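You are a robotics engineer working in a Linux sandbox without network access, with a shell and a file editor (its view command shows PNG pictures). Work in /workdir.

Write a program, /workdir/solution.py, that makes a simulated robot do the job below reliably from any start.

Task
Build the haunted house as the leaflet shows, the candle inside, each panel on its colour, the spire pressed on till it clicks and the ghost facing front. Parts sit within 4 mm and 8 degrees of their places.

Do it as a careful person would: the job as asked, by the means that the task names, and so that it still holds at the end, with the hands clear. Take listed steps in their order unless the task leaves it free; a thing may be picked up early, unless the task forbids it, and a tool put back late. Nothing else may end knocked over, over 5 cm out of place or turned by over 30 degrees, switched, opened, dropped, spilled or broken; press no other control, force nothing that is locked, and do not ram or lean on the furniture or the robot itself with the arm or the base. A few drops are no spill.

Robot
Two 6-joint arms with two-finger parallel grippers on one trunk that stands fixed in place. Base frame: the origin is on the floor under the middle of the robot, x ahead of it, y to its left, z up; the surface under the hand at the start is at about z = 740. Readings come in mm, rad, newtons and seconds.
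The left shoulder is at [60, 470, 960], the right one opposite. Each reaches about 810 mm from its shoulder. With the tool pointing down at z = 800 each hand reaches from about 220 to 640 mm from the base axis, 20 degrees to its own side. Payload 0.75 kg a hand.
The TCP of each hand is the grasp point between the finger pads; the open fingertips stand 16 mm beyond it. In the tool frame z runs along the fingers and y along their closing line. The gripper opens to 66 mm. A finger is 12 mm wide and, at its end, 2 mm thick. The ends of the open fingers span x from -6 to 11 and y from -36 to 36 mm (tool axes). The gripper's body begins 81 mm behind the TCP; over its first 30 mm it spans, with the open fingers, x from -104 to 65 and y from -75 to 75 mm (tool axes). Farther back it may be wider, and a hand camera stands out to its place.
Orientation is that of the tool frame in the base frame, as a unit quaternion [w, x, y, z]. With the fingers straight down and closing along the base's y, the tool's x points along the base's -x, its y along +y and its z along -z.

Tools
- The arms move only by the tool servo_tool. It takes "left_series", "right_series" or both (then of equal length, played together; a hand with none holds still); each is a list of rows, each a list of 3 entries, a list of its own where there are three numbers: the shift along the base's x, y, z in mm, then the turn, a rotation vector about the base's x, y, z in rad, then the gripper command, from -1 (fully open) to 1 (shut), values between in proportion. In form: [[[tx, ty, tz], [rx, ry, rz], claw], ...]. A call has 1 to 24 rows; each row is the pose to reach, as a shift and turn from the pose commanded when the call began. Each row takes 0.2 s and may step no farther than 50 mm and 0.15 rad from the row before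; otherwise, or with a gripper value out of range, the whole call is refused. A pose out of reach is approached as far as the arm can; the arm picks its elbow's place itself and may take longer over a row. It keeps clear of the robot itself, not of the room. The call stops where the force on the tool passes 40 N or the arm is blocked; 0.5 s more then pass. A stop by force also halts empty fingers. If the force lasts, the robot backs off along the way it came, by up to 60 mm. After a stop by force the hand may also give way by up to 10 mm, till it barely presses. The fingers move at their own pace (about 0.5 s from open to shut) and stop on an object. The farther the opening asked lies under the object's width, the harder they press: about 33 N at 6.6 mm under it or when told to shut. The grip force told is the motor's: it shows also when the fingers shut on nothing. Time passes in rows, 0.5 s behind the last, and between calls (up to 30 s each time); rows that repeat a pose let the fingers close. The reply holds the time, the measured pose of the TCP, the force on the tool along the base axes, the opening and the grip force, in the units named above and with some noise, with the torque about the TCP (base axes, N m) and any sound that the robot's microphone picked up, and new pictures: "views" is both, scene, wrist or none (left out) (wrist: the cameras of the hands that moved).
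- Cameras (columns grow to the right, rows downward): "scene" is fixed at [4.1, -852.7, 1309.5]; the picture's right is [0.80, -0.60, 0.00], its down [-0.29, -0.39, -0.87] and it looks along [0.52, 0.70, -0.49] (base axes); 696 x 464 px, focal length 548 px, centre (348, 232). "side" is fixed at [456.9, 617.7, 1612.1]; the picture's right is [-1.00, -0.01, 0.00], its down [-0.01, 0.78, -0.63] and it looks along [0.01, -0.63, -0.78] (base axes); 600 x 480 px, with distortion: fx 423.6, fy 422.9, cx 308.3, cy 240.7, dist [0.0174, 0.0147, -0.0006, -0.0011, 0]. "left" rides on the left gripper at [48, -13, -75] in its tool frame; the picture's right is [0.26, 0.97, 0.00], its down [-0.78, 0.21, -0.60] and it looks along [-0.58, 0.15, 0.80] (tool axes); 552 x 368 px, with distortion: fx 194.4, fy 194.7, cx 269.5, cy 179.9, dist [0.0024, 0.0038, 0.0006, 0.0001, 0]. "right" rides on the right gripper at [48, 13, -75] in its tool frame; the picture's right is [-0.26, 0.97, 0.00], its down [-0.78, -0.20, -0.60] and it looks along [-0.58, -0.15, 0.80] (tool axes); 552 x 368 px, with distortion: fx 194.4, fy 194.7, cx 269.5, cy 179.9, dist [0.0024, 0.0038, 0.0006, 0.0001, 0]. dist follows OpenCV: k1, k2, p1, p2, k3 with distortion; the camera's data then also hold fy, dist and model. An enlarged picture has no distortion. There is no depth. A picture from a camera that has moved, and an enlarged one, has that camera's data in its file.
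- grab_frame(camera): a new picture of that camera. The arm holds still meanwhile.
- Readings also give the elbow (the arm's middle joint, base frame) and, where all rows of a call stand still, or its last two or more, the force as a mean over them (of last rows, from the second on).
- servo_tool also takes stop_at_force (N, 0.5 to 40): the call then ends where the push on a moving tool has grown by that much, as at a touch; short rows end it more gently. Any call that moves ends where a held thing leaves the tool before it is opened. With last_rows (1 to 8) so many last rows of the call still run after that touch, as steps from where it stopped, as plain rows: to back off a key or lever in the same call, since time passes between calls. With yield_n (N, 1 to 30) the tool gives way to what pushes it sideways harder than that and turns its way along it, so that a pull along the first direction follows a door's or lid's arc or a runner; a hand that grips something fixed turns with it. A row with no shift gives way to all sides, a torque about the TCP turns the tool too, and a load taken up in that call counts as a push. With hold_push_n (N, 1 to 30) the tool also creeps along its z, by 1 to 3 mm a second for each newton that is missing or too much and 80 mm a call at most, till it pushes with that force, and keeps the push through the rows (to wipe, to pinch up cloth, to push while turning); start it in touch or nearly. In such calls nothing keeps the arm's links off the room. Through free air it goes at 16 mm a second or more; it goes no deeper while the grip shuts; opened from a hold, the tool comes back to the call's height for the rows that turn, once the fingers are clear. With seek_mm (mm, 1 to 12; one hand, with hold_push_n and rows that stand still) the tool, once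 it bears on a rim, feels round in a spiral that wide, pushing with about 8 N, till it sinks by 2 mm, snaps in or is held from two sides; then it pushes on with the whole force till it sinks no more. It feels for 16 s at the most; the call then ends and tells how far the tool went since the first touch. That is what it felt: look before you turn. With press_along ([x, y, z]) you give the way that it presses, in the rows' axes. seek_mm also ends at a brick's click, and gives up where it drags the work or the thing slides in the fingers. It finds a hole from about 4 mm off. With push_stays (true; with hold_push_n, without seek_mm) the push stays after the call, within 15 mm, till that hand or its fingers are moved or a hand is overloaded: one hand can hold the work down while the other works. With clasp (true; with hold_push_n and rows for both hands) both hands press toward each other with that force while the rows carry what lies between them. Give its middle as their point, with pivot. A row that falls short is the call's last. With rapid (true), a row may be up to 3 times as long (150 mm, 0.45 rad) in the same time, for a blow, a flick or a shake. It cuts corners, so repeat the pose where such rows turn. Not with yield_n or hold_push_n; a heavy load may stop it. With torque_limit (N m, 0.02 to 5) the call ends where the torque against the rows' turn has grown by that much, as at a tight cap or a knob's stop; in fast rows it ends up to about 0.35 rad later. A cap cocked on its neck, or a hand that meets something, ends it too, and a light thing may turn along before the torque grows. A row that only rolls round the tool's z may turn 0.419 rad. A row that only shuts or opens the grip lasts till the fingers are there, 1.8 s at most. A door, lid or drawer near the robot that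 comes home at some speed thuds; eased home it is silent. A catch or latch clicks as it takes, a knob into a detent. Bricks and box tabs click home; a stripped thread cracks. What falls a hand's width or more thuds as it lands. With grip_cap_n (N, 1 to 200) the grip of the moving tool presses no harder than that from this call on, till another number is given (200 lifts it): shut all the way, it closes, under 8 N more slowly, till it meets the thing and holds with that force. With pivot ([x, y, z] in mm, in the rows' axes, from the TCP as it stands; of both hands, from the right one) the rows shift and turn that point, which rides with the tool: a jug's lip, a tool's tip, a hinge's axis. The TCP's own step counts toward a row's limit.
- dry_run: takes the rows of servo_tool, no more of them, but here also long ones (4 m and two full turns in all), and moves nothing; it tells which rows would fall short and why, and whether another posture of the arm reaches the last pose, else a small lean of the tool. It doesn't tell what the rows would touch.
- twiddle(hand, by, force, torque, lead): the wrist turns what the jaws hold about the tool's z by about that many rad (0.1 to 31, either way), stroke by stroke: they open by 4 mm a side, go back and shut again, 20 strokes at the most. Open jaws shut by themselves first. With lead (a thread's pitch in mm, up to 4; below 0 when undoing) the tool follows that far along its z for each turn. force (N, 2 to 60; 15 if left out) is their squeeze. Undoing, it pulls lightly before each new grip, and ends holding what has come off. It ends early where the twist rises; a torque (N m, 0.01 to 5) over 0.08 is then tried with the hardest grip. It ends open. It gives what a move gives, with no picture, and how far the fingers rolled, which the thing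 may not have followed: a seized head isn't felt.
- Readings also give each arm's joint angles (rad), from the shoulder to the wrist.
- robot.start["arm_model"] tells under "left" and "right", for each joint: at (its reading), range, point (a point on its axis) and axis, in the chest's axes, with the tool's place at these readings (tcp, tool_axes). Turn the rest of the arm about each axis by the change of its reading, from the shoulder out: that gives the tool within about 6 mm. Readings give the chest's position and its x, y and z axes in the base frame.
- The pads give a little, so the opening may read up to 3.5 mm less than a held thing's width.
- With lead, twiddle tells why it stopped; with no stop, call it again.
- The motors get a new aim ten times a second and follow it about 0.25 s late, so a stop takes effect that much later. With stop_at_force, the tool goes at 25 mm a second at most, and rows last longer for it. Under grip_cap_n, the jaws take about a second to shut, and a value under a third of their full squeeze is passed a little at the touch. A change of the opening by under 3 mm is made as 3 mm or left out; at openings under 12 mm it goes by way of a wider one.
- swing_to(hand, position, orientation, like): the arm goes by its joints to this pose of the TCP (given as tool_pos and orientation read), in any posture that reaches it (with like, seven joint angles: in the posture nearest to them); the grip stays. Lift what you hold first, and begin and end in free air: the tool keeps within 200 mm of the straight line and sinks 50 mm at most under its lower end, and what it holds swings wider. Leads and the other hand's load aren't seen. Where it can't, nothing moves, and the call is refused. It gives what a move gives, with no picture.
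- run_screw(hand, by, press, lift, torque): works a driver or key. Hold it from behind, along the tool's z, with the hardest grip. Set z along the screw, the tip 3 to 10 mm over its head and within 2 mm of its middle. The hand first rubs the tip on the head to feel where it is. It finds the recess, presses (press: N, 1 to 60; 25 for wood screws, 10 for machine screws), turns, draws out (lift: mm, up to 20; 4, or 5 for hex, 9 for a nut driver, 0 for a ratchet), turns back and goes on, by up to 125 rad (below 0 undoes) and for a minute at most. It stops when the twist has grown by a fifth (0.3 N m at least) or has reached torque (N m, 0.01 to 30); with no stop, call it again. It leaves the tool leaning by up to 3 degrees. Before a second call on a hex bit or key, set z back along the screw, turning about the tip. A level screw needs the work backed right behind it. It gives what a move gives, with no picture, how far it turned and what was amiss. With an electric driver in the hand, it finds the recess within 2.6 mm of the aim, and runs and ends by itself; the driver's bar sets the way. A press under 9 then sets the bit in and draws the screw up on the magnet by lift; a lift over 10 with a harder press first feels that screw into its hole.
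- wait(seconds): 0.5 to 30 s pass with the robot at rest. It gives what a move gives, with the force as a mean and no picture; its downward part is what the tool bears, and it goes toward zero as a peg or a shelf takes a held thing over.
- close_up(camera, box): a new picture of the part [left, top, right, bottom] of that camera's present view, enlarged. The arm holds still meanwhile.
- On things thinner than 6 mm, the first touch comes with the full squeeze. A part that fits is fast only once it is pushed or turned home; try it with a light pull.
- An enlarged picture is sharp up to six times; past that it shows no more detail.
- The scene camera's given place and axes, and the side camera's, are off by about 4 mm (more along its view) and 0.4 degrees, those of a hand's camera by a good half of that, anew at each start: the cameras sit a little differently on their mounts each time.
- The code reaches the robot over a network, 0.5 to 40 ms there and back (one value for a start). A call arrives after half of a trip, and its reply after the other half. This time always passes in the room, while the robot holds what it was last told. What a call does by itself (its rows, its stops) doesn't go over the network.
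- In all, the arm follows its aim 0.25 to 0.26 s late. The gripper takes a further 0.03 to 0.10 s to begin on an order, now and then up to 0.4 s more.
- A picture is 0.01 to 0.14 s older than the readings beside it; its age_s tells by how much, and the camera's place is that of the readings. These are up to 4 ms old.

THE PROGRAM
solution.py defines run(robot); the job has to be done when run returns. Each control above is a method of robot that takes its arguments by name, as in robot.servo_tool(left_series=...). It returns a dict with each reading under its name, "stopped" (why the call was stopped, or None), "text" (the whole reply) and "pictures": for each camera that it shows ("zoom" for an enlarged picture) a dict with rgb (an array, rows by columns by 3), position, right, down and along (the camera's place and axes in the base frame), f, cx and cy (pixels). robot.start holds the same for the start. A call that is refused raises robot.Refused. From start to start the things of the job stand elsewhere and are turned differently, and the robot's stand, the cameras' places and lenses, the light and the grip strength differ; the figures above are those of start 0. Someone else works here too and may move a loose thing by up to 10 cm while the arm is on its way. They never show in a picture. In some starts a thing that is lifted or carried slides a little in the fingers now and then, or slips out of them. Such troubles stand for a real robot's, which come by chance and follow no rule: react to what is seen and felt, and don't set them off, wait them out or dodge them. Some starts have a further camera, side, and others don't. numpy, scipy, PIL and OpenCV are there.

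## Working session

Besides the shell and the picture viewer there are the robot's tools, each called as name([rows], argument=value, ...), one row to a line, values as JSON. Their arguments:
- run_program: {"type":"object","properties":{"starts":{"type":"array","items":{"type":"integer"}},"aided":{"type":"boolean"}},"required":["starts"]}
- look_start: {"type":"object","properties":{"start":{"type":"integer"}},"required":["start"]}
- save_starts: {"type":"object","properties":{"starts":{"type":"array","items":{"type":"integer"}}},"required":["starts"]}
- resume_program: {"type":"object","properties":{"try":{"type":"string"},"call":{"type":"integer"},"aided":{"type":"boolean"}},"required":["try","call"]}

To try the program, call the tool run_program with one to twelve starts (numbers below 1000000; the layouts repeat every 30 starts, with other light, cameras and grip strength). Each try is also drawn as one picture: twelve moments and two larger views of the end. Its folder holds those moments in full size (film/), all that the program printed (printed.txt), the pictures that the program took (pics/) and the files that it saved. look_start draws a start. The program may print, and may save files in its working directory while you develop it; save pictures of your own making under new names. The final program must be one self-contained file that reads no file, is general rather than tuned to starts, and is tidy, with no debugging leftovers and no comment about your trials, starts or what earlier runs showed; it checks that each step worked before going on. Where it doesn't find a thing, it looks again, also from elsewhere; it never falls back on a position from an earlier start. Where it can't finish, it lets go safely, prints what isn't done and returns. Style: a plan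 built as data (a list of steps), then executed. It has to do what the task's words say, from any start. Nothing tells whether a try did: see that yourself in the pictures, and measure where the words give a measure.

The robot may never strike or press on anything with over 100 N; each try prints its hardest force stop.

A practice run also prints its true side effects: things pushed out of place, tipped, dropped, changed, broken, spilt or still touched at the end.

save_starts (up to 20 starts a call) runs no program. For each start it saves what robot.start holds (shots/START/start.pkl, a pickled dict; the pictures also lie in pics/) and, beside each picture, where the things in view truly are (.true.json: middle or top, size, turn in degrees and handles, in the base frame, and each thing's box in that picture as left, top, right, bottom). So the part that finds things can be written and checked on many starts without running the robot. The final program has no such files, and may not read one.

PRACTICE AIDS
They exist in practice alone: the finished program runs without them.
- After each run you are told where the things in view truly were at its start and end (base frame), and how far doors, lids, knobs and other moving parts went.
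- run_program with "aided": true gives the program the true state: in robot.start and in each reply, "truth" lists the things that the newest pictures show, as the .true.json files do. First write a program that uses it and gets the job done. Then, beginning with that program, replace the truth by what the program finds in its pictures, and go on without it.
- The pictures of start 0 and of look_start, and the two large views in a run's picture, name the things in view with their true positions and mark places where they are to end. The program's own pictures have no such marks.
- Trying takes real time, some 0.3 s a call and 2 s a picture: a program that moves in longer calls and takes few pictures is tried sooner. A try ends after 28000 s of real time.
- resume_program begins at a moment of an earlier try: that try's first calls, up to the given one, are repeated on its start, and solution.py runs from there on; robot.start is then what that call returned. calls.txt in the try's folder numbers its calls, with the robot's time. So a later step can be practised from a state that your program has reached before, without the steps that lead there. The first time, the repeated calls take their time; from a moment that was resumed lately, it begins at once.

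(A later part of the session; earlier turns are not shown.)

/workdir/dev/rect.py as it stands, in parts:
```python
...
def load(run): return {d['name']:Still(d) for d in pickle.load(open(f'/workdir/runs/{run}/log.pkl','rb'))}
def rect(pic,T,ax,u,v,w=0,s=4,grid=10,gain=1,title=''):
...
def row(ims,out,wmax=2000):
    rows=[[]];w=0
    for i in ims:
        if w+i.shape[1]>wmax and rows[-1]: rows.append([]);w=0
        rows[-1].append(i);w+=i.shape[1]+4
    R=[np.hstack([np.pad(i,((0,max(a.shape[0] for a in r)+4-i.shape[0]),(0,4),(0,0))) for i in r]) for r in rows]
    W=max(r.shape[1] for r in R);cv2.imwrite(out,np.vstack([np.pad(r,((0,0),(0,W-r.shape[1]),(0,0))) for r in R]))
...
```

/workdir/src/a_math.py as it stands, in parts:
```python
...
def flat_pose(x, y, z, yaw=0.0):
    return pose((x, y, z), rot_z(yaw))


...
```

```bash
cd /workdir && cat src/d_see.py src/e_scene.py dev/dbg.py dev/core.py dev/rect.py solution.py
```

```text
# ---------------------------------------------------------------- seeing

def camera_pose(picture):
    u, _, v = np.linalg.svd(np.c_[picture['right'], picture['down'], picture['along']])
    return pose(picture['position'], u @ v)


def sample(image, pixels):
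    shape = pixels.shape[:-1]
    flat = pixels.reshape(-1, 2).astype(np.float32)
    flat = np.pad(flat, ((0, -len(flat) % 1024), (0, 0))).reshape(-1, 1024, 2)
    values = cv2.remap(image, flat, None, cv2.INTER_LINEAR, borderMode=cv2.BORDER_REPLICATE)
    return values.reshape(flat.shape[0] * 1024, -1)[:int(np.prod(shape))].reshape(*shape, -1)


def shaded(colour, normal_z):
    return colour + np.log(0.72 + 0.28 * normal_z)[..., None]


class Picture:
    """An enlarged picture of a hand camera; it holds while that arm stays where it is."""

    def __init__(self, arm, data):
        self.arm, self.rgb = arm, data['rgb']
        self.f, self.centre = data['f'], np.array([data['cx'], data['cy']]) - 0.5
        self.size = np.array(self.rgb.shape[1::-1])
        self.plain = self.rgb.astype(np.float32)
        self.log = np.log(cv2.GaussianBlur(self.plain, (0, 0), 0.6) + BLACK_LEVEL)
        arm.refine(camera_pose(data) @ inverse(arm.mount), 1e-4)

    @property
    def pose(self):
        return self.arm.pose @ self.arm.eye

    def pixels(self, seen):
        """Where points, given in the camera's frame, lie in the picture."""
        return self.centre + self.f * seen[..., :2] / np.maximum(seen[..., 2:], 1.0)

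    def rays(self, pixels):
        return unit(np.c_[(pixels - self.centre) / self.f, np.ones(len(pixels))])

    def holds(self, pixels, margin=2):
        return ((pixels > margin) & (pixels < self.size - 1 - margin)).all(-1)

    def cast(self, pixels, scenery):
        """For each pixel the distance to what should show there, its solid, its holder and its colour."""
        camera, rays = self.pose, self.rays(pixels)
        fall = rays @ camera[2, :3]
        depth = np.where(fall < -0.05, (TABLE_Z - camera[2, 3]) / np.minimum(fall, -0.05), 1e4)
        solids, owners = np.zeros(len(rays), np.int64), np.zeros(len(rays), np.int64)
        colours = np.tile(np.log(np.array(TABLE) + BLACK_LEVEL), (len(rays), 1))
        for owner, T, pieces in scenery:
            view = inverse(T) @ camera
            eye, local = view[:3, 3], rays @ view[:3, :3].T
            for solid in pieces:
                to_middle = solid.middle - eye
                near = np.flatnonzero(local @ to_middle > np.sqrt(max(to_middle @ to_middle - solid.radius ** 2, 0))
                                      if norm(to_middle) > solid.radius else np.ones(len(rays), bool))
                if len(near):
                    reach, normals = solid.hit(eye, local[near])
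                    first = reach < depth[near]
                    at = near[first]
                    depth[at], solids[at], owners[at] = reach[first], id(solid), id(owner)
                    colours[at] = np.nan if solid.colour is None else shaded(solid.colour, normals[first] @ T[2, :3])
        return depth, solids, owners, colours

    def outline(self, thing, T, scenery, spacing=4.0, most=700):
        """Points on the thing's edges that should show, with their directions and the colours on either side."""
        view = inverse(self.pose) @ T
        eye = inverse(view)[:3, 3]
        ends, ids, creases = [], [], []
        for solid in thing.model.solids:
            if solid.sharp and solid.colour is not None:
                facing = np.einsum('ijk,ik->ij', solid.normals, unit(eye - solid.ends[:, 0]))
                rim = (facing[:, 0] > 0) != (facing[:, 1] > 0)
                crease = (facing.min(1) > 0.05) & (np.abs(np.diff(solid.normals @ T[2, :3])[:, 0]) > 0.8)
                ends.append(solid.ends[rim | crease])
                ids += [id(solid)] * len(ends[-1])
        ends, ids = np.concatenate(ends), np.array(ids)
        drawn = np.clip(self.pixels(apply(view, ends)), -self.size, 2 * self.size)
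        lengths = np.linalg.norm(drawn[:, 1] - drawn[:, 0], axis=1)
        marks = np.arange(spacing / 2, lengths.sum(), spacing)
        which = np.searchsorted(lengths.cumsum(), marks)
        share = ((lengths.cumsum()[which] - marks) / lengths[which])[:, None]
        points = ends[which, 0] * share + ends[which, 1] * (1 - share)
        edges = Edges(points, unit(ends[which, 1] - ends[which, 0]), ids[which])
        pixels, normals, seen = edges.drawn(self, view)
        inside = self.holds(pixels, 4) & (seen[:, 2] > 15)
        edges, pixels, normals, seen = edges.only(inside), pixels[inside], normals[inside], seen[inside]
        if not len(pixels):
            return edges
        offsets = np.array([-0.3, 0.3, -2.0, 2.0])
        probes = (pixels[None] + offsets[:, None, None] * normals[None]).reshape(-1, 2)
        scenery = [entry for entry in scenery if entry[0] is not thing] + [(thing, T, thing.model.solids)]
        depth, solids, owners, colours = (a.reshape(4, len(pixels), *a.shape[1:]) for a in self.cast(probes, scenery))
        reach = np.linalg.norm(seen, axis=1)
        open_view = (solids[:2] == edges.solids).any(0) & (depth[:2].min(0) > reach - 3 - reach / self.f * 6)
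        open_view &= (depth[2:] > reach - 3 - reach / self.f * 25).all(0) | (owners[2:] == id(thing)).all(0)
        edges.colours = colours[2:].transpose(1, 0, 2)
        edges.own = (owners[2:] == id(thing)).T
        step = colours[3] - colours[2]
        with np.errstate(invalid='ignore'):
            steady = np.abs(step - (colours[1] - colours[0])).max(1) < 0.45
            keep = np.flatnonzero(open_view & steady & (np.linalg.norm(step, axis=1) > 0.12))
        return edges.only(keep[np.linspace(0, len(keep) - 1, min(most, len(keep))).astype(int)])

    def strength(self, edges, before, after):
        """How well the colour steps from before to after agree with those that the edges should show."""
        expected = (edges.colours[:, 1] - edges.colours[:, 0])[:, None]
        step = after - before
        light, expected_light = step.mean(-1), expected.mean(-1)
        tint = expected - expected_light[..., None]
        tint_size = np.linalg.norm(tint, axis=-1)
        by_tint = (step * tint).sum(-1) / np.maximum(tint_size, 0.08)
        sure = np.clip(np.abs(expected_light) / 0.35 - 0.6, 0, 1)
        by_light = sure * light * np.sign(expected_light) + (1 - sure) * 0.4 * np.abs(light)
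        return (2 * by_tint + by_light) / (2 * tint_size + np.abs(expected_light) + 0.15)

    def responses(self, edges, view, reach, stride):
        """The edges' strength at steps along their normals."""
        pixels, normals, _ = edges.drawn(self, view)
        count = int(np.ceil(reach / stride))
        half = max(1, int(round(1.0 / stride)))
        steps = np.arange(-count - half, count + half + 1) * stride
        spots = pixels[:, None] + steps[None, :, None] * normals[:, None]
        along = normals[:, None, ::-1] * [1, -1]
        profile = sum(sample(self.log, spots + k * along) for k in (-1.3, 0, 1.3)) / 3
        response = self.strength(edges, profile[:, :-2 * half], profile[:, 2 * half:])
        return steps[half:-half], response * self.holds(spots[:, half:-half], 1)

    def crossing(self, edges, view, near):
        """Where, close to these offsets along the normals, the colour is halfway between both sides."""
        pixels, normals, _ = edges.drawn(self, view)
        steps = np.arange(-4, 5) * 0.5
        spots = pixels[:, None] + (near[:, None] + steps)[..., None] * normals[:, None]
        along = normals[:, None, ::-1] * [1, -1]
        profile = sum(sample(self.plain, spots + k * along) for k in (-1.3, 0, 1.3)) / 3
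        change = profile[:, -1] - profile[:, 0]
        slope = np.maximum((np.diff(profile, axis=1) * change[:, None]).sum(-1), 0) ** 2 + 1e-9
        return near + (slope * (steps[1:] - 0.25)).sum(1) / slope.sum(1)

    def fit(self, thing, T, cover, scenery):
        """Fits the thing to the picture, from pose T with this covariance in its own frame."""
        camera = inverse(self.pose)
        edges = self.outline(thing, T, scenery)
        if len(edges) < 12:
            return Fit(T)
        J = edges.gradient(self, camera @ T)
        doubt = np.sqrt(np.einsum('ij,jk,ik->i', J, cover, J))
        reach = float(np.clip(3 * np.percentile(doubt, 80), 4, 90))
        x, prior = self.vote(edges, camera @ T, cover, reach), np.linalg.inv(cover + 1e-10 * np.eye(6))
        for turn, width in enumerate([min(max(reach / 4, 3), 10), min(max(reach / 8, 2.5), 5), 2.5, 2, 2]):
            if turn in (0, 3) and np.abs(J @ x).max() > 1.5:
                edges = self.outline(thing, T @ from_twist(x), scenery)
                if len(edges) < 12:
                    return Fit(T)
            view = camera @ T @ from_twist(x)
            J = edges.gradient(self, view)
            steps, response = self.responses(edges, view, width + 1, 0.5)
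            peaks = (response[:, 1:-1] >= response[:, :-2]) & (response[:, 1:-1] > response[:, 2:])
            rating = np.minimum(response[:, 1:-1], 0.7) * peaks * np.exp(-0.5 * (steps[1:-1] / width) ** 2)
            best = rating.argmax(1)
            power = (response[:, 1:-1] * peaks)[np.arange(len(edges)), best]
            offsets, sure = self.crossing(edges, view, steps[best + 1]), np.clip(power / 0.15 - 0.6, 0, 1)
            step = np.zeros(6)
            for _ in range(4):
                miss = offsets - J @ step
                weights = sure / (1 + (miss / (0.45 * width)) ** 2) ** 2
                information = (J.T * weights) @ J / EDGE_NOISE ** 2
                step = np.linalg.solve(information + prior, (J.T * weights) @ offsets / EDGE_NOISE ** 2 - prior @ x)
            x = to_twist(from_twist(x) @ from_twist(step))
        good = (sure > 0.4) & (np.abs(miss) < 1.3)
        measured = x + np.linalg.lstsq(information, prior @ x, rcond=1e-9)[0]
        return Fit(T @ from_twist(x), measured, information, good.mean(), int(good.sum()), float(x @ prior @ x), edges, good)

    def vote(self, edges, view, cover, reach):
        """The twist, among those that the covariance allows, that lays most edges on the picture's."""
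        J = edges.gradient(self, view)
        few = np.linspace(0, len(edges) - 1, min(len(edges), 220)).astype(int)
        stride = max(1.0, reach / 30)
        steps, response = self.responses(edges.only(few), view, reach * 1.3, stride)
        response = np.clip(response, -0.15, 0.45).astype(np.float32)
        values, vectors = np.linalg.eigh(cover)
        root = vectors * np.sqrt(np.maximum(values, 0))
        lever = J[few] @ root
        random = np.random.default_rng(1)
        guesses = np.zeros((1, 6))
        for blur, size in ((reach / 8, 1.2), (reach / 14, 0.45), (reach / 28, 0.2), (0, 0.07)):
            table = cv2.dilate(response, np.ones((1, 2 * int(blur / stride) + 1), np.uint8))
            trials = np.r_[guesses, np.repeat(guesses, 2400 // len(guesses), 0) + size * random.normal(size=(2400, 6))]
            at = np.rint((trials @ lever.T - steps[0]) / stride).astype(int).clip(0, len(steps) - 1)
            scores = table[np.arange(len(few)), at].mean(1) - 0.002 * (trials ** 2).sum(1)
            guesses = trials[np.argsort(-scores)[:24]]
        return root @ guesses[0]


EDGE_NOISE = 1.5


@dataclass
class Edges:
    points: np.ndarray
    directions: np.ndarray
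    solids: np.ndarray
    colours: np.ndarray = None
    own: np.ndarray = None

    def __len__(self):
        return len(self.points)

    def only(self, which):
        return Edges(*(None if a is None else a[which] for a in vars(self).values()))

    def drawn(self, picture, view):
        """Their pixels, their normals in the picture and their places in the camera's frame."""
        seen = apply(view, self.points)
        pixels = picture.pixels(seen)
        along = unit(picture.pixels(seen + 0.1 * self.directions @ view[:3, :3].T) - pixels)
        return pixels, along[:, ::-1] * [-1, 1], seen

    def gradient(self, picture, view):
        """How a twist of the thing moves each edge along its normal, in pixels."""
        _, normals, seen = self.drawn(picture, view)
        g = picture.f / seen[:, 2:] * np.c_[normals, -(normals * seen[:, :2]).sum(1) / seen[:, 2]] @ view[:3, :3]
        return np.c_[g, np.cross(self.points, g)]


@dataclass
class Fit:
    pose: np.ndarray
    twist: np.ndarray = None
    information: np.ndarray = None
    share: float = 0.0
    count: int = 0
    surprise: float = 0.0
    edges: Edges = None
    good: np.ndarray = None


def gripper_solids(opening):
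    fingers = [Solid([(x, side * (opening / 2 + y), z) for z, xs, ys in
                      ((17, (-7, 9), (0, 3)), (-50, (-25, 25), (0, 25)), (-85, (-35, 35), (0, 30))) for x in xs for y in ys])
               for side in (-1, 1)]
    return fingers + [Solid([(x, y, z) for x in (-104, 65) for y in (-75, 75) for z in (-81, -130)])]


class Scene:
    """The arms and the things, and looking at them."""

    def __init__(self, robot):
        self.robot, self.belief = robot, Belief()
        self.arms = {side: Arm(robot, self.belief, side) for side in ('left', 'right')}
        self.things = {}

    def add(self, name, model):
        self.things[name] = Thing(self.belief, name, model)
        return self.things[name]

    def scenery(self, viewer=None):
        found = [(thing, thing.pose, thing.model.solids) for thing in self.things.values() if thing.found]
        return found + [(arm, arm.pose, gripper_solids(arm.opening)[:2 if arm is viewer else None]) for arm in self.arms.values()]

    def picture(self, arm, points=None, margin=12):
        """A picture of this hand's camera, enlarged on these points."""
        lens = arm.lens
        size = np.array(lens['rgb'].shape[1::-1])
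        low, high = np.zeros(2), size
        if points is not None:
            seen = apply(inverse(arm.pose @ arm.eye), points)
            pixels = np.clip([lens['cx'], lens['cy']] + lens['f'] * seen[:, :2] / np.maximum(seen[:, 2:], 5), 0, size)
            extent = size * np.clip(((np.ptp(pixels, axis=0) + 2 * margin) / size).max(), 1 / 6, 1)
            low = np.clip((pixels.min(0) + pixels.max(0) - extent) / 2, 0, size - extent)
            high = low + extent
        box = [int(round(v)) for v in (*low, *high)]
        return Picture(arm, self.robot.close_up(camera=arm.side, box=box)['pictures']['zoom'])

    def relation(self, picture, thing):
        """How the filter's errors move the thing against the camera, and their covariance, in its frame."""
        H = adjoint(inverse(thing.pose)) @ (thing.jacobian() - picture.arm.jacobian(of_camera=True))
        return H, H @ self.belief.cover @ H.T + np.diag(FIT_NOISE ** 2)

    def measure(self, picture, thing, least=0.55):
        """Fits a thing in a picture and, if it fits, takes the result in."""
        H, cover = self.relation(picture, thing)
        fit = picture.fit(thing, thing.pose, cover, self.scenery(picture.arm))
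        fit.taken = fit.share >= least and fit.count >= 20 and fit.surprise < 40
        if fit.taken:
            self.belief.correct(H, fit.twist, fit.information, np.diag(FIT_NOISE ** 2))
        return fit


FIT_NOISE = spread(0.15, 0.15, 0.06, 0.06)
from core import *
import pickle
np.set_printoptions(precision=2,suppress=True,linewidth=200)
def draw(pic,fits,thing=None,k=2):
    im=cv2.resize(pic.rgb[:,:,::-1],None,fx=k,fy=k,interpolation=cv2.INTER_CUBIC)
    for f in fits:
        if f.edges is None: continue
        u,_,_=f.edges.drawn(pic,inverse(pic.pose)@f.pose)
        for p,g in zip((u+.5)*k-.5,f.good): cv2.circle(im,(int(p[0]*16),int(p[1]*16)),14,(0,255,0) if g else (0,0,255),-1,cv2.LINE_AA,4)
    return im
def wire(im,pic,T,solids,col=(255,255,0),k=2,allv=False):
    view=inverse(pic.pose)@T; eye=inverse(view)[:3,3]
    for s in solids:
        fc=np.einsum('ijk,ik->ij',s.normals,unit(eye-s.ends[:,0]))
        m=((fc[:,0]>0)!=(fc[:,1]>0))|((fc.min(1)>0)&((s.normals[:,0]*s.normals[:,1]).sum(1)<0.8))
        for a,b in apply(view,s.ends[m]):
            if a[2]<3 and b[2]<3: continue
            if a[2]<3: a=b+(a-b)*(b[2]-3)/(b[2]-a[2])
            if b[2]<3: b=a+(b-a)*(a[2]-3)/(a[2]-b[2])
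            u=np.clip((pic.pixels(np.array([a,b]))+.5)*k-.5,-3e4,3e4)
            cv2.line(im,tuple((u[0]*16).astype(int)),tuple((u[1]*16).astype(int)),col,1,cv2.LINE_AA,4)
    return im
class Still:
    "a saved picture with a fixed pose"
    def __new__(cls,d):
        p=Picture.__new__(StillPic); p.rgb=d['rgb']; p.f=d['f']; p.centre=d['centre']; p.size=np.array(p.rgb.shape[1::-1])
        p.plain=p.rgb.astype(np.float32); p.log=np.log(cv2.GaussianBlur(p.plain,(0,0),.6)+BLACK_LEVEL); p.T=d['T']; p.d=d; return p
class StillPic(Picture):
    @property
    def pose(self): return self.T
def keep(sc,pic,name,**more):
    return dict(name=name,rgb=pic.rgb,f=pic.f,centre=pic.centre,T=pic.pose,side=pic.arm.side,hands={h:(a.pose,a.opening) for h,a in sc.arms.items()},**more)
def aim_at(arm,point,heading,elev,dist,roll=0):
    "tool pose whose camera sees point from dist, looking along heading, elev below the horizon"
    R=tool_axes(heading,np.pi/2-elev-0.2)@rot_z(roll)
    d=rot_z(heading)@[np.cos(elev),0,-np.sin(elev)]
    return pose(np.array(point)-d*dist-R@arm.eye[:3,3],R)
def go(arm,T,fine=False):
    P=[q for q in arm.postures(T) if q[2]>0.45]
    if not P: print('unreachable',arm.side,T[:3,3]); return False
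    q=min(P,key=lambda q:abs(q[3])+0.3*abs(q[5])); arm.swing(q)
    if fine: arm.settle(T)
    return True
def truth(robot,name,k=0):
    return [t for t in robot.start['truth'] if name in t['name']][k]
def calib(sc,robot,log=None):
    b=truth(robot,'base'); base=sc.add('base',base_model())
    base.put(None,flat_pose(*b['centre'][:2],770,b['yaw']*DEG),spread(0.3,0.01,0.001,0.3))
    c=base.pose[:3,3]
    for h,o in(('right','left'),('left','right')):
        a,s=sc.arms[h],sc.arms[h].chain.sign
        go(sc.arms[o],pose([250,500*s,1050],tool_axes(0,0)))
        az=np.arctan2(*(c-a.chain.shoulder)[[1,0]])
        for da,el,d,ro in[(0,55,380,0),(40,45,300,0.5),(-45,50,300,-0.5),(0,30,330,0),(10,65,260,0),(-20,40,260,0.8),(30,35,420,-.8)]:
            if not go(a,aim_at(a,c,az+da*DEG,el*DEG,d,ro)): continue
            pic=sc.picture(a,apply(base.pose,base.model.corners)); f=sc.measure(pic,base)
            print(h,da,el,round(f.share,2),f.count,round(f.surprise,1),f.twist[:3],f.twist[3:]/DEG,a.stopped)
            if log is not None: log.append(keep(sc,pic,'cal'))
        print(a.errors[:6]/DEG,a.errors[6:12]*1e3,a.errors[18:21],a.errors[24:27])
    return base
import glob,os
for _f in sorted(glob.glob('/workdir/src/[a-z]_*.py')):
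    exec(compile(open(_f).read(),_f,'exec'))
from dbg import *
from mont import mont
def load(run): return {d['name']:Still(d) for d in pickle.load(open(f'/workdir/runs/{run}/log.pkl','rb'))}
def rect(pic,T,ax,u,v,w=0,s=4,grid=10,gain=1,title=''):
    "plane of frame T spanned by axes ax (e.g. 'xz'), u=(lo,hi), v=(lo,hi), w offset along third"
    i,j='xyz'.index(ax[0]),'xyz'.index(ax[1]);k=3-i-j
    U,V=np.meshgrid(np.arange(u[0],u[1],1/s)+.5/s,np.arange(v[1],v[0],-1/s)-.5/s)
    P=np.zeros(U.shape+(3,));P[...,i]=U;P[...,j]=V;P[...,k]=w
    px=pic.pixels(apply(inverse(pic.pose)@T,P)).astype(np.float32)
    im=cv2.remap(pic.rgb[:,:,::-1].copy(),px,None,cv2.INTER_CUBIC)
    if gain!=1: im=(255*(im/255.)**(1/gain)).astype(np.uint8)
    o=im.copy()
    for a in np.arange(np.ceil(u[0]/grid)*grid,u[1],grid):
        x=int(round((a-u[0])*s));cv2.line(o,(x,0),(x,9999),(255,0,0) if a else (0,0,255),1)
    for a in np.arange(np.ceil(v[0]/grid)*grid,v[1],grid):
        y=int(round((v[1]-a)*s));cv2.line(o,(0,y),(9999,y),(255,0,0) if a else (0,0,255),1)
    im=cv2.addWeighted(im,.65,o,.35,0)
    ev=int(np.ceil(30/(grid*s)))*grid
    for a in np.arange(np.ceil(u[0]/ev)*ev,u[1],ev): cv2.putText(im,'%g'%a,(int((a-u[0])*s)+1,im.shape[0]-3),0,.38,(0,0,255))
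    for a in np.arange(np.ceil(v[0]/ev)*ev,v[1],ev): cv2.putText(im,'%g'%a,(1,int((v[1]-a)*s)-1),0,.38,(0,0,255))
    cv2.putText(im,title,(30,12),0,.45,(0,0,0))
    return im
def row(ims,out,wmax=2000):
    rows=[[]];w=0
    for i in ims:
        if w+i.shape[1]>wmax and rows[-1]: rows.append([]);w=0
        rows[-1].append(i);w+=i.shape[1]+4
    R=[np.hstack([np.pad(i,((0,max(a.shape[0] for a in r)+4-i.shape[0]),(0,4),(0,0))) for i in r]) for r in rows]
    W=max(r.shape[1] for r in R);cv2.imwrite(out,np.vstack([np.pad(r,((0,0),(0,W-r.shape[1]),(0,0))) for r in R]))
def tri(obs):
    A=np.zeros((3,3));b=np.zeros(3)
    for p,u in obs:
        d=p.pose[:3,:3]@p.rays(np.array([u],float))[0];M=np.eye(3)-np.outer(d,d);A+=M;b+=M@p.pose[:3,3]
    return np.linalg.solve(A,b)
import sys,time; sys.path.insert(0,'/workdir/dev')
from dbg import *
def run(robot):
    sc=Scene(robot); log=[]
    base=calib(sc,robot,log); L,R=sc.arms['left'],sc.arms['right']
    def views(a,name,p,size,vs):
        for k,(az,el,d) in enumerate(vs):
            if go(a,aim_at(a,p,az*DEG,el*DEG,d)):
                pic=sc.picture(a,np.array(p)+size*np.array([[1,0,0],[-1,0,0],[0,1,0],[0,-1,0],[0,0,1],[0,0,-1]])*[1,1,.6],2); log.append(keep(sc,pic,f'{name}{k}'))
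    go(L,pose([250,500,1050],tool_axes(0,0)))
    views(R,'rackR',[560,-370,780],150,[(0,60,380),(60,50,380),(-40,45,380)])
    views(R,'post',[591,-456,830],60,[(0,30,330),(60,40,260),(0,72,230)])
    views(R,'ptop',[591,-456,862],20,[(0,20,250),(45,35,200),(0,75,170)])
    views(R,'spire',[525,-305,785],30,[(0,30,330),(50,40,260),(-50,45,260)])
    views(R,'ghost',[579,-542,773],45,[(0,30,330),(60,40,260),(-50,45,260)])
    views(R,'pump',[395,-250,760],35,[(0,45,260),(70,35,300),(20,80,230)])
    views(R,'roof',[353,-418,775],100,[(0,60,300),(70,40,330),(-70,40,330)])
    go(R,pose([250,-500,1050],tool_axes(0,0)))
    views(L,'rackL',[520,300,780],160,[(0,60,400),(-60,50,400),(30,45,400)])
    views(L,'tree',[595,238,820],70,[(0,35,330),(-40,40,280),(-70,50,260)])
    views(L,'fence',[451,240,780],50,[(0,45,260),(-40,40,260),(-80,50,260)])
    views(L,'panel',[450,364,800],65,[(0,45,260),(-50,40,280),(30,50,260)])
    views(L,'ceil',[331,291,775],90,[(0,65,280),(-70,40,330),(60,55,300)])
    views(L,'cand',[304,161,767],35,[(-20,60,260),(-70,35,330),(-100,45,260)])
    go(L,pose([380,130,1000],tool_axes(-np.pi/2,np.pi/2-.3)))
    for k,ro in enumerate([0,np.pi/2,np.pi]):
        T=pose([400,60,1050],tool_axes(-.3,0.3)@rot_z(ro-1.2)); go(L,T)
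        for j,op in enumerate((66,0)):
            L.fingers(op,4)
            go(R,aim_at(R,apply(L.pose,[0,0,-70]),np.pi/2-.3,0.1,380))
            pic=sc.picture(R,apply(L.pose,[[0,0,25],[0,0,-200],[100,0,-100],[-100,0,-100]]),2); log.append(keep(sc,pic,f'grip{k}{j}'))
            if k==0:
                pic=sc.picture(L); log.append(keep(sc,pic,f'own{j}'))
    pickle.dump(log,open('log.pkl','wb'))
    for d in log: cv2.imwrite(d['name']+'.png',d['rgb'][:,:,::-1])
    print('done'); print(' '*1800)
```

View /workdir/start0/pics/000_scene.png

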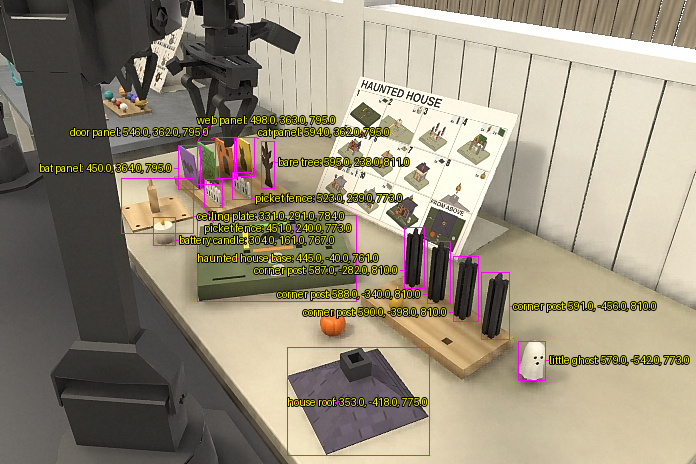

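```bash
cd /workdir && ls v runs runs/009_start0 | head -150; cat dev/mont.py dev/t6.py; cat start0/pics/000_left.json | head -40; ls shots/0 shots/0/pics
```

```text
runs:
003_start0
004_start0
005_start0
006_start0
007_start0
008_start0
009_start0

runs/009_start0:
cal.png
calls.txt
cand0.png
cand1.png
cand2.png
ceil0.png
ceil1.png
ceil2.png
fence0.png
fence1.png
fence2.png
film
film.png
ghost0.png
ghost1.png
ghost2.png
grip00.png
grip01.png
grip10.png
grip11.png
grip20.png
grip21.png
log.pkl
own0.png
own1.png
panel0.png
panel1.png
panel2.png
pics
post0.png
post1.png
post2.png
printed.txt
ptop0.png
ptop1.png
ptop2.png
pump0.png
pump1.png
pump2.png
rackL0.png
rackL1.png
rackL2.png
rackR0.png
rackR1.png
rackR2.png
roof0.png
roof1.png
roof2.png
solution.py
spire0.png
spire1.png
spire2.png
tree0.png
tree1.png
tree2.png

v:
a.png
b.png
import sys,cv2,numpy as np
def mont(files,out,cols=3,w=None):
    ims=[cv2.imread(f) if isinstance(f,str) else f for f in files]
    if w: ims=[cv2.resize(i,(w,int(i.shape[0]*w/i.shape[1])),interpolation=cv2.INTER_AREA if w<i.shape[1] else cv2.INTER_CUBIC) for i in ims]
    H=max(i.shape[0] for i in ims);W=max(i.shape[1] for i in ims)
    rows=(len(ims)+cols-1)//cols
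    o=np.zeros((rows*H,cols*W,3),np.uint8)
    for k,i in enumerate(ims):
        o[k//cols*H:k//cols*H+i.shape[0],k%cols*W:k%cols*W+i.shape[1]]=i
        if isinstance(files[k],str): cv2.putText(o,files[k][-30:],(k%cols*W+3,k//cols*H+14),0,0.45,(0,0,255),1)
    cv2.imwrite(out,o)
if __name__=='__main__':
    mont(sys.argv[4:],sys.argv[1],int(sys.argv[2]),int(sys.argv[3]) or None)
from rect import *
P=load('009_start0');ims=[]
for n,ax in(('grip00','yz'),('grip11','xz'),('grip20','yz')):
    p=P[n];H=p.d['hands']['left'][0];print(n,apply(inverse(H),p.pose[:3,3]))
    ims.append(rect(p,H,ax,(-140,100) if ax=='xz' else (-100,100),(-230,30),s=3,gain=1.6,title=n))
TR=flat_pose(589,-369,740,-89*DEG);TL=flat_pose(523,301,740,-91*DEG)
ims.append(rect(P['rackR1'],TR,'xy',(-150,150),(-130,60),w=22,s=3));ims.append(rect(P['rackL0'],TL,'xy',(-150,150),(-130,130),w=22,s=2.4))
row(ims,'../v/a.png')
print('pump stem',tri([(P['pump0'],(138,372)),(P['pump1'],(141,216)),(P['pump2'],(107,282))]))
print('spire tip',tri([(P['spire0'],(245,239)),(P['spire1'],(274,214))]))
print('rack corner',tri([(P['spire0'],(446,211)),(P['rackR1'],(356,305))]),tri([(P['spire1'],(535,65)),(P['rackR1'],(444,239))]),tri([(P['post2'],(216,238)),(P['ptop2'],(149,219))]))
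{"position": [230.6, 72.9, 1157.3], "right": [-0.2551, 0.9668, 0.0142], "down": [0.7792, 0.1969, 0.5951], "along": [0.5725, 0.1628, -0.8036], "f": 194.4, "cx": 269.5, "cy": 179.9, "fy": 194.7, "dist": [0.0024, 0.0038, 0.0006, 0.0001, 0], "model": "radial", "age_s": 0.04}shots/0:
pics
start.pkl

shots/0/pics:
000_left.json
000_left.png
000_left.true.json
000_right.json
000_right.png
000_right.true.json
000_scene.json
000_scene.png
000_scene.true.json
000_side.json
000_side.png
000_side.true.json
```

```bash
cd /workdir/runs/009_start0 && python ../../dev/mont.py ../../v/a.png 4 480 post0.png post1.png ptop0.png ptop2.png spire0.png spire1.png ghost0.png ghost1.png pump0.png pump1.png roof0.png roof1.png tree0.png fence1.png panel1.png ceil1.png cand1.png rackR1.png rackL0.png own0.png
```

```text
(no output)
```

View /workdir/v/a.png

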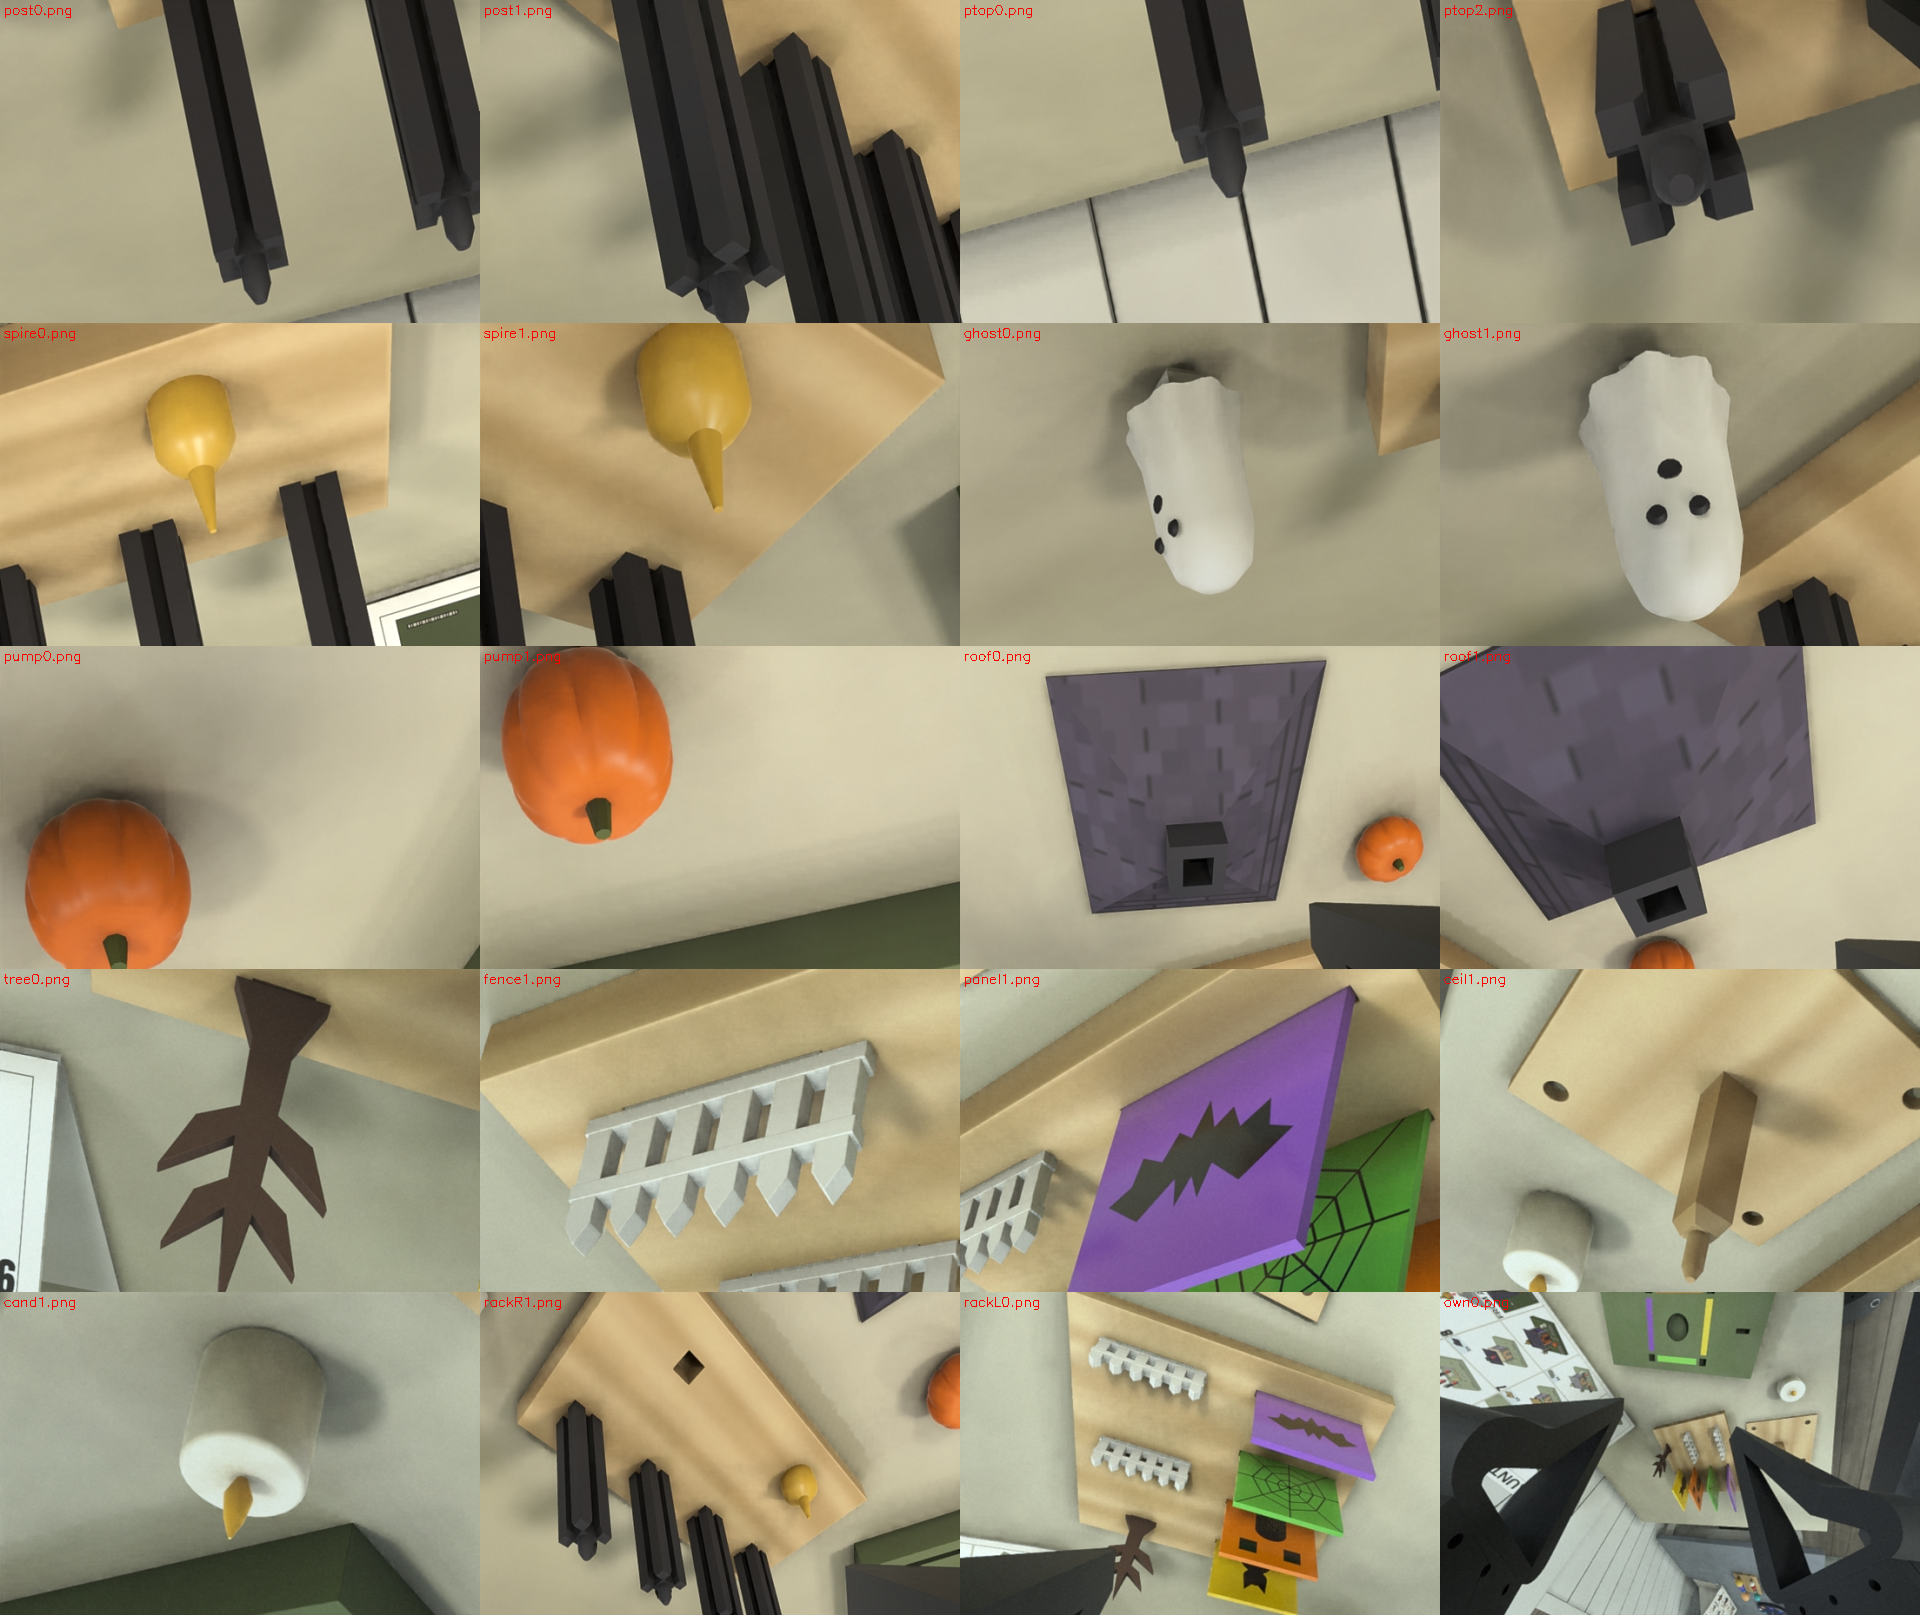

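```bash
cd /workdir/dev && python - <<'E'
import json
for t in json.load(open('../shots/0/pics/000_scene.true.json'))['things'] if isinstance(json.load(open('../shots/0/pics/000_scene.true.json')),dict) else json.load(open('../shots/0/pics/000_scene.true.json')): print({k:v for k,v in t.items() if k!='box'})
E
cat > t7.py <<'E'
from rect import *
P=load('009_start0');ims=[]
T=flat_pose(595,238,740,-91*DEG)
for n in('tree0','tree1'): ims.append(rect(P[n],T,'xz',(-35,35),(10,145),w=-3,s=6,grid=5,gain=1.3,title=n))
T=flat_pose(451,240,740,-91*DEG)
for n in('fence0','fence1'): ims.append(rect(P[n],T,'xz',(-45,45),(10,70),w=-3,s=6,grid=5,title=n))
T=flat_pose(450,364,740,-91*DEG)
for n in('panel0','panel1'): ims.append(rect(P[n],T,'xz',(-50,50),(10,115),w=-2,s=4,grid=10,title=n))
row(ims,'../v/a.png')
E
python t7.py
```

```text
{'name': 'haunted house base', 'centre': [445.0, -40.0, 761.0], 'size': [280.0, 220.0, 43.0], 'yaw': -25.0, 'tilt': 0, 'foot_top_z': [740.0, 783.0]}
{'name': 'battery candle', 'centre': [304.0, 161.0, 767.0], 'size': [38.0, 38.0, 55.0], 'yaw': -84.0, 'tilt': 0, 'foot_top_z': [740.0, 795.0]}
{'name': 'corner post', 'centre': [587.0, -282.0, 810.0], 'size': [20.0, 20.0, 126.0], 'yaw': -89.0, 'tilt': 0, 'foot_top_z': [747.0, 873.0]}
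{'name': 'corner post', 'centre': [588.0, -340.0, 810.0], 'size': [20.0, 20.0, 126.0], 'yaw': -89.0, 'tilt': 0, 'foot_top_z': [747.0, 873.0]}
{'name': 'corner post', 'centre': [590.0, -398.0, 810.0], 'size': [20.0, 20.0, 126.0], 'yaw': -89.0, 'tilt': 0, 'foot_top_z': [747.0, 873.0]}
{'name': 'corner post', 'centre': [591.0, -456.0, 810.0], 'size': [20.0, 20.0, 126.0], 'yaw': -89.0, 'tilt': 0, 'foot_top_z': [747.0, 873.0]}
{'name': 'door panel', 'centre': [546.0, 362.0, 795.0], 'size': [89.0, 4.0, 99.0], 'yaw': -91.0, 'tilt': 3, 'foot_top_z': [746.0, 845.0]}
{'name': 'bat panel', 'centre': [450.0, 364.0, 795.0], 'size': [89.0, 4.0, 99.0], 'yaw': -91.0, 'tilt': 3, 'foot_top_z': [746.0, 845.0]}
{'name': 'cat panel', 'centre': [594.0, 362.0, 795.0], 'size': [89.0, 4.0, 99.0], 'yaw': -91.0, 'tilt': 3, 'foot_top_z': [746.0, 845.0]}
{'name': 'web panel', 'centre': [498.0, 363.0, 795.0], 'size': [89.0, 4.0, 99.0], 'yaw': -91.0, 'tilt': 3, 'foot_top_z': [746.0, 845.0]}
{'name': 'ceiling plate', 'centre': [331.0, 291.0, 784.0], 'size': [130.0, 130.0, 88.0], 'yaw': -96.0, 'tilt': 0, 'foot_top_z': [740.0, 828.0]}
{'name': 'house roof', 'centre': [353.0, -418.0, 775.0], 'size': [148.0, 148.0, 70.0], 'yaw': 167.0, 'tilt': 0, 'foot_top_z': [740.0, 810.0]}
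{'name': 'bare tree', 'centre': [595.0, 238.0, 811.0], 'size': [54.0, 6.0, 128.0], 'yaw': -91.0, 'tilt': 0, 'foot_top_z': [747.0, 875.0]}
{'name': 'little ghost', 'centre': [579.0, -542.0, 773.0], 'size': [34.0, 34.0, 66.0], 'yaw': -34.0, 'tilt': 0, 'foot_top_z': [740.0, 806.0]}
{'name': 'picket fence', 'centre': [451.0, 240.0, 773.0], 'size': [80.0, 6.0, 53.0], 'yaw': -91.0, 'tilt': 0, 'foot_top_z': [747.0, 800.0]}
{'name': 'picket fence', 'centre': [523.0, 239.0, 773.0], 'size': [80.0, 6.0, 53.0], 'yaw': -91.0, 'tilt': 0, 'foot_top_z': [747.0, 800.0]}
```

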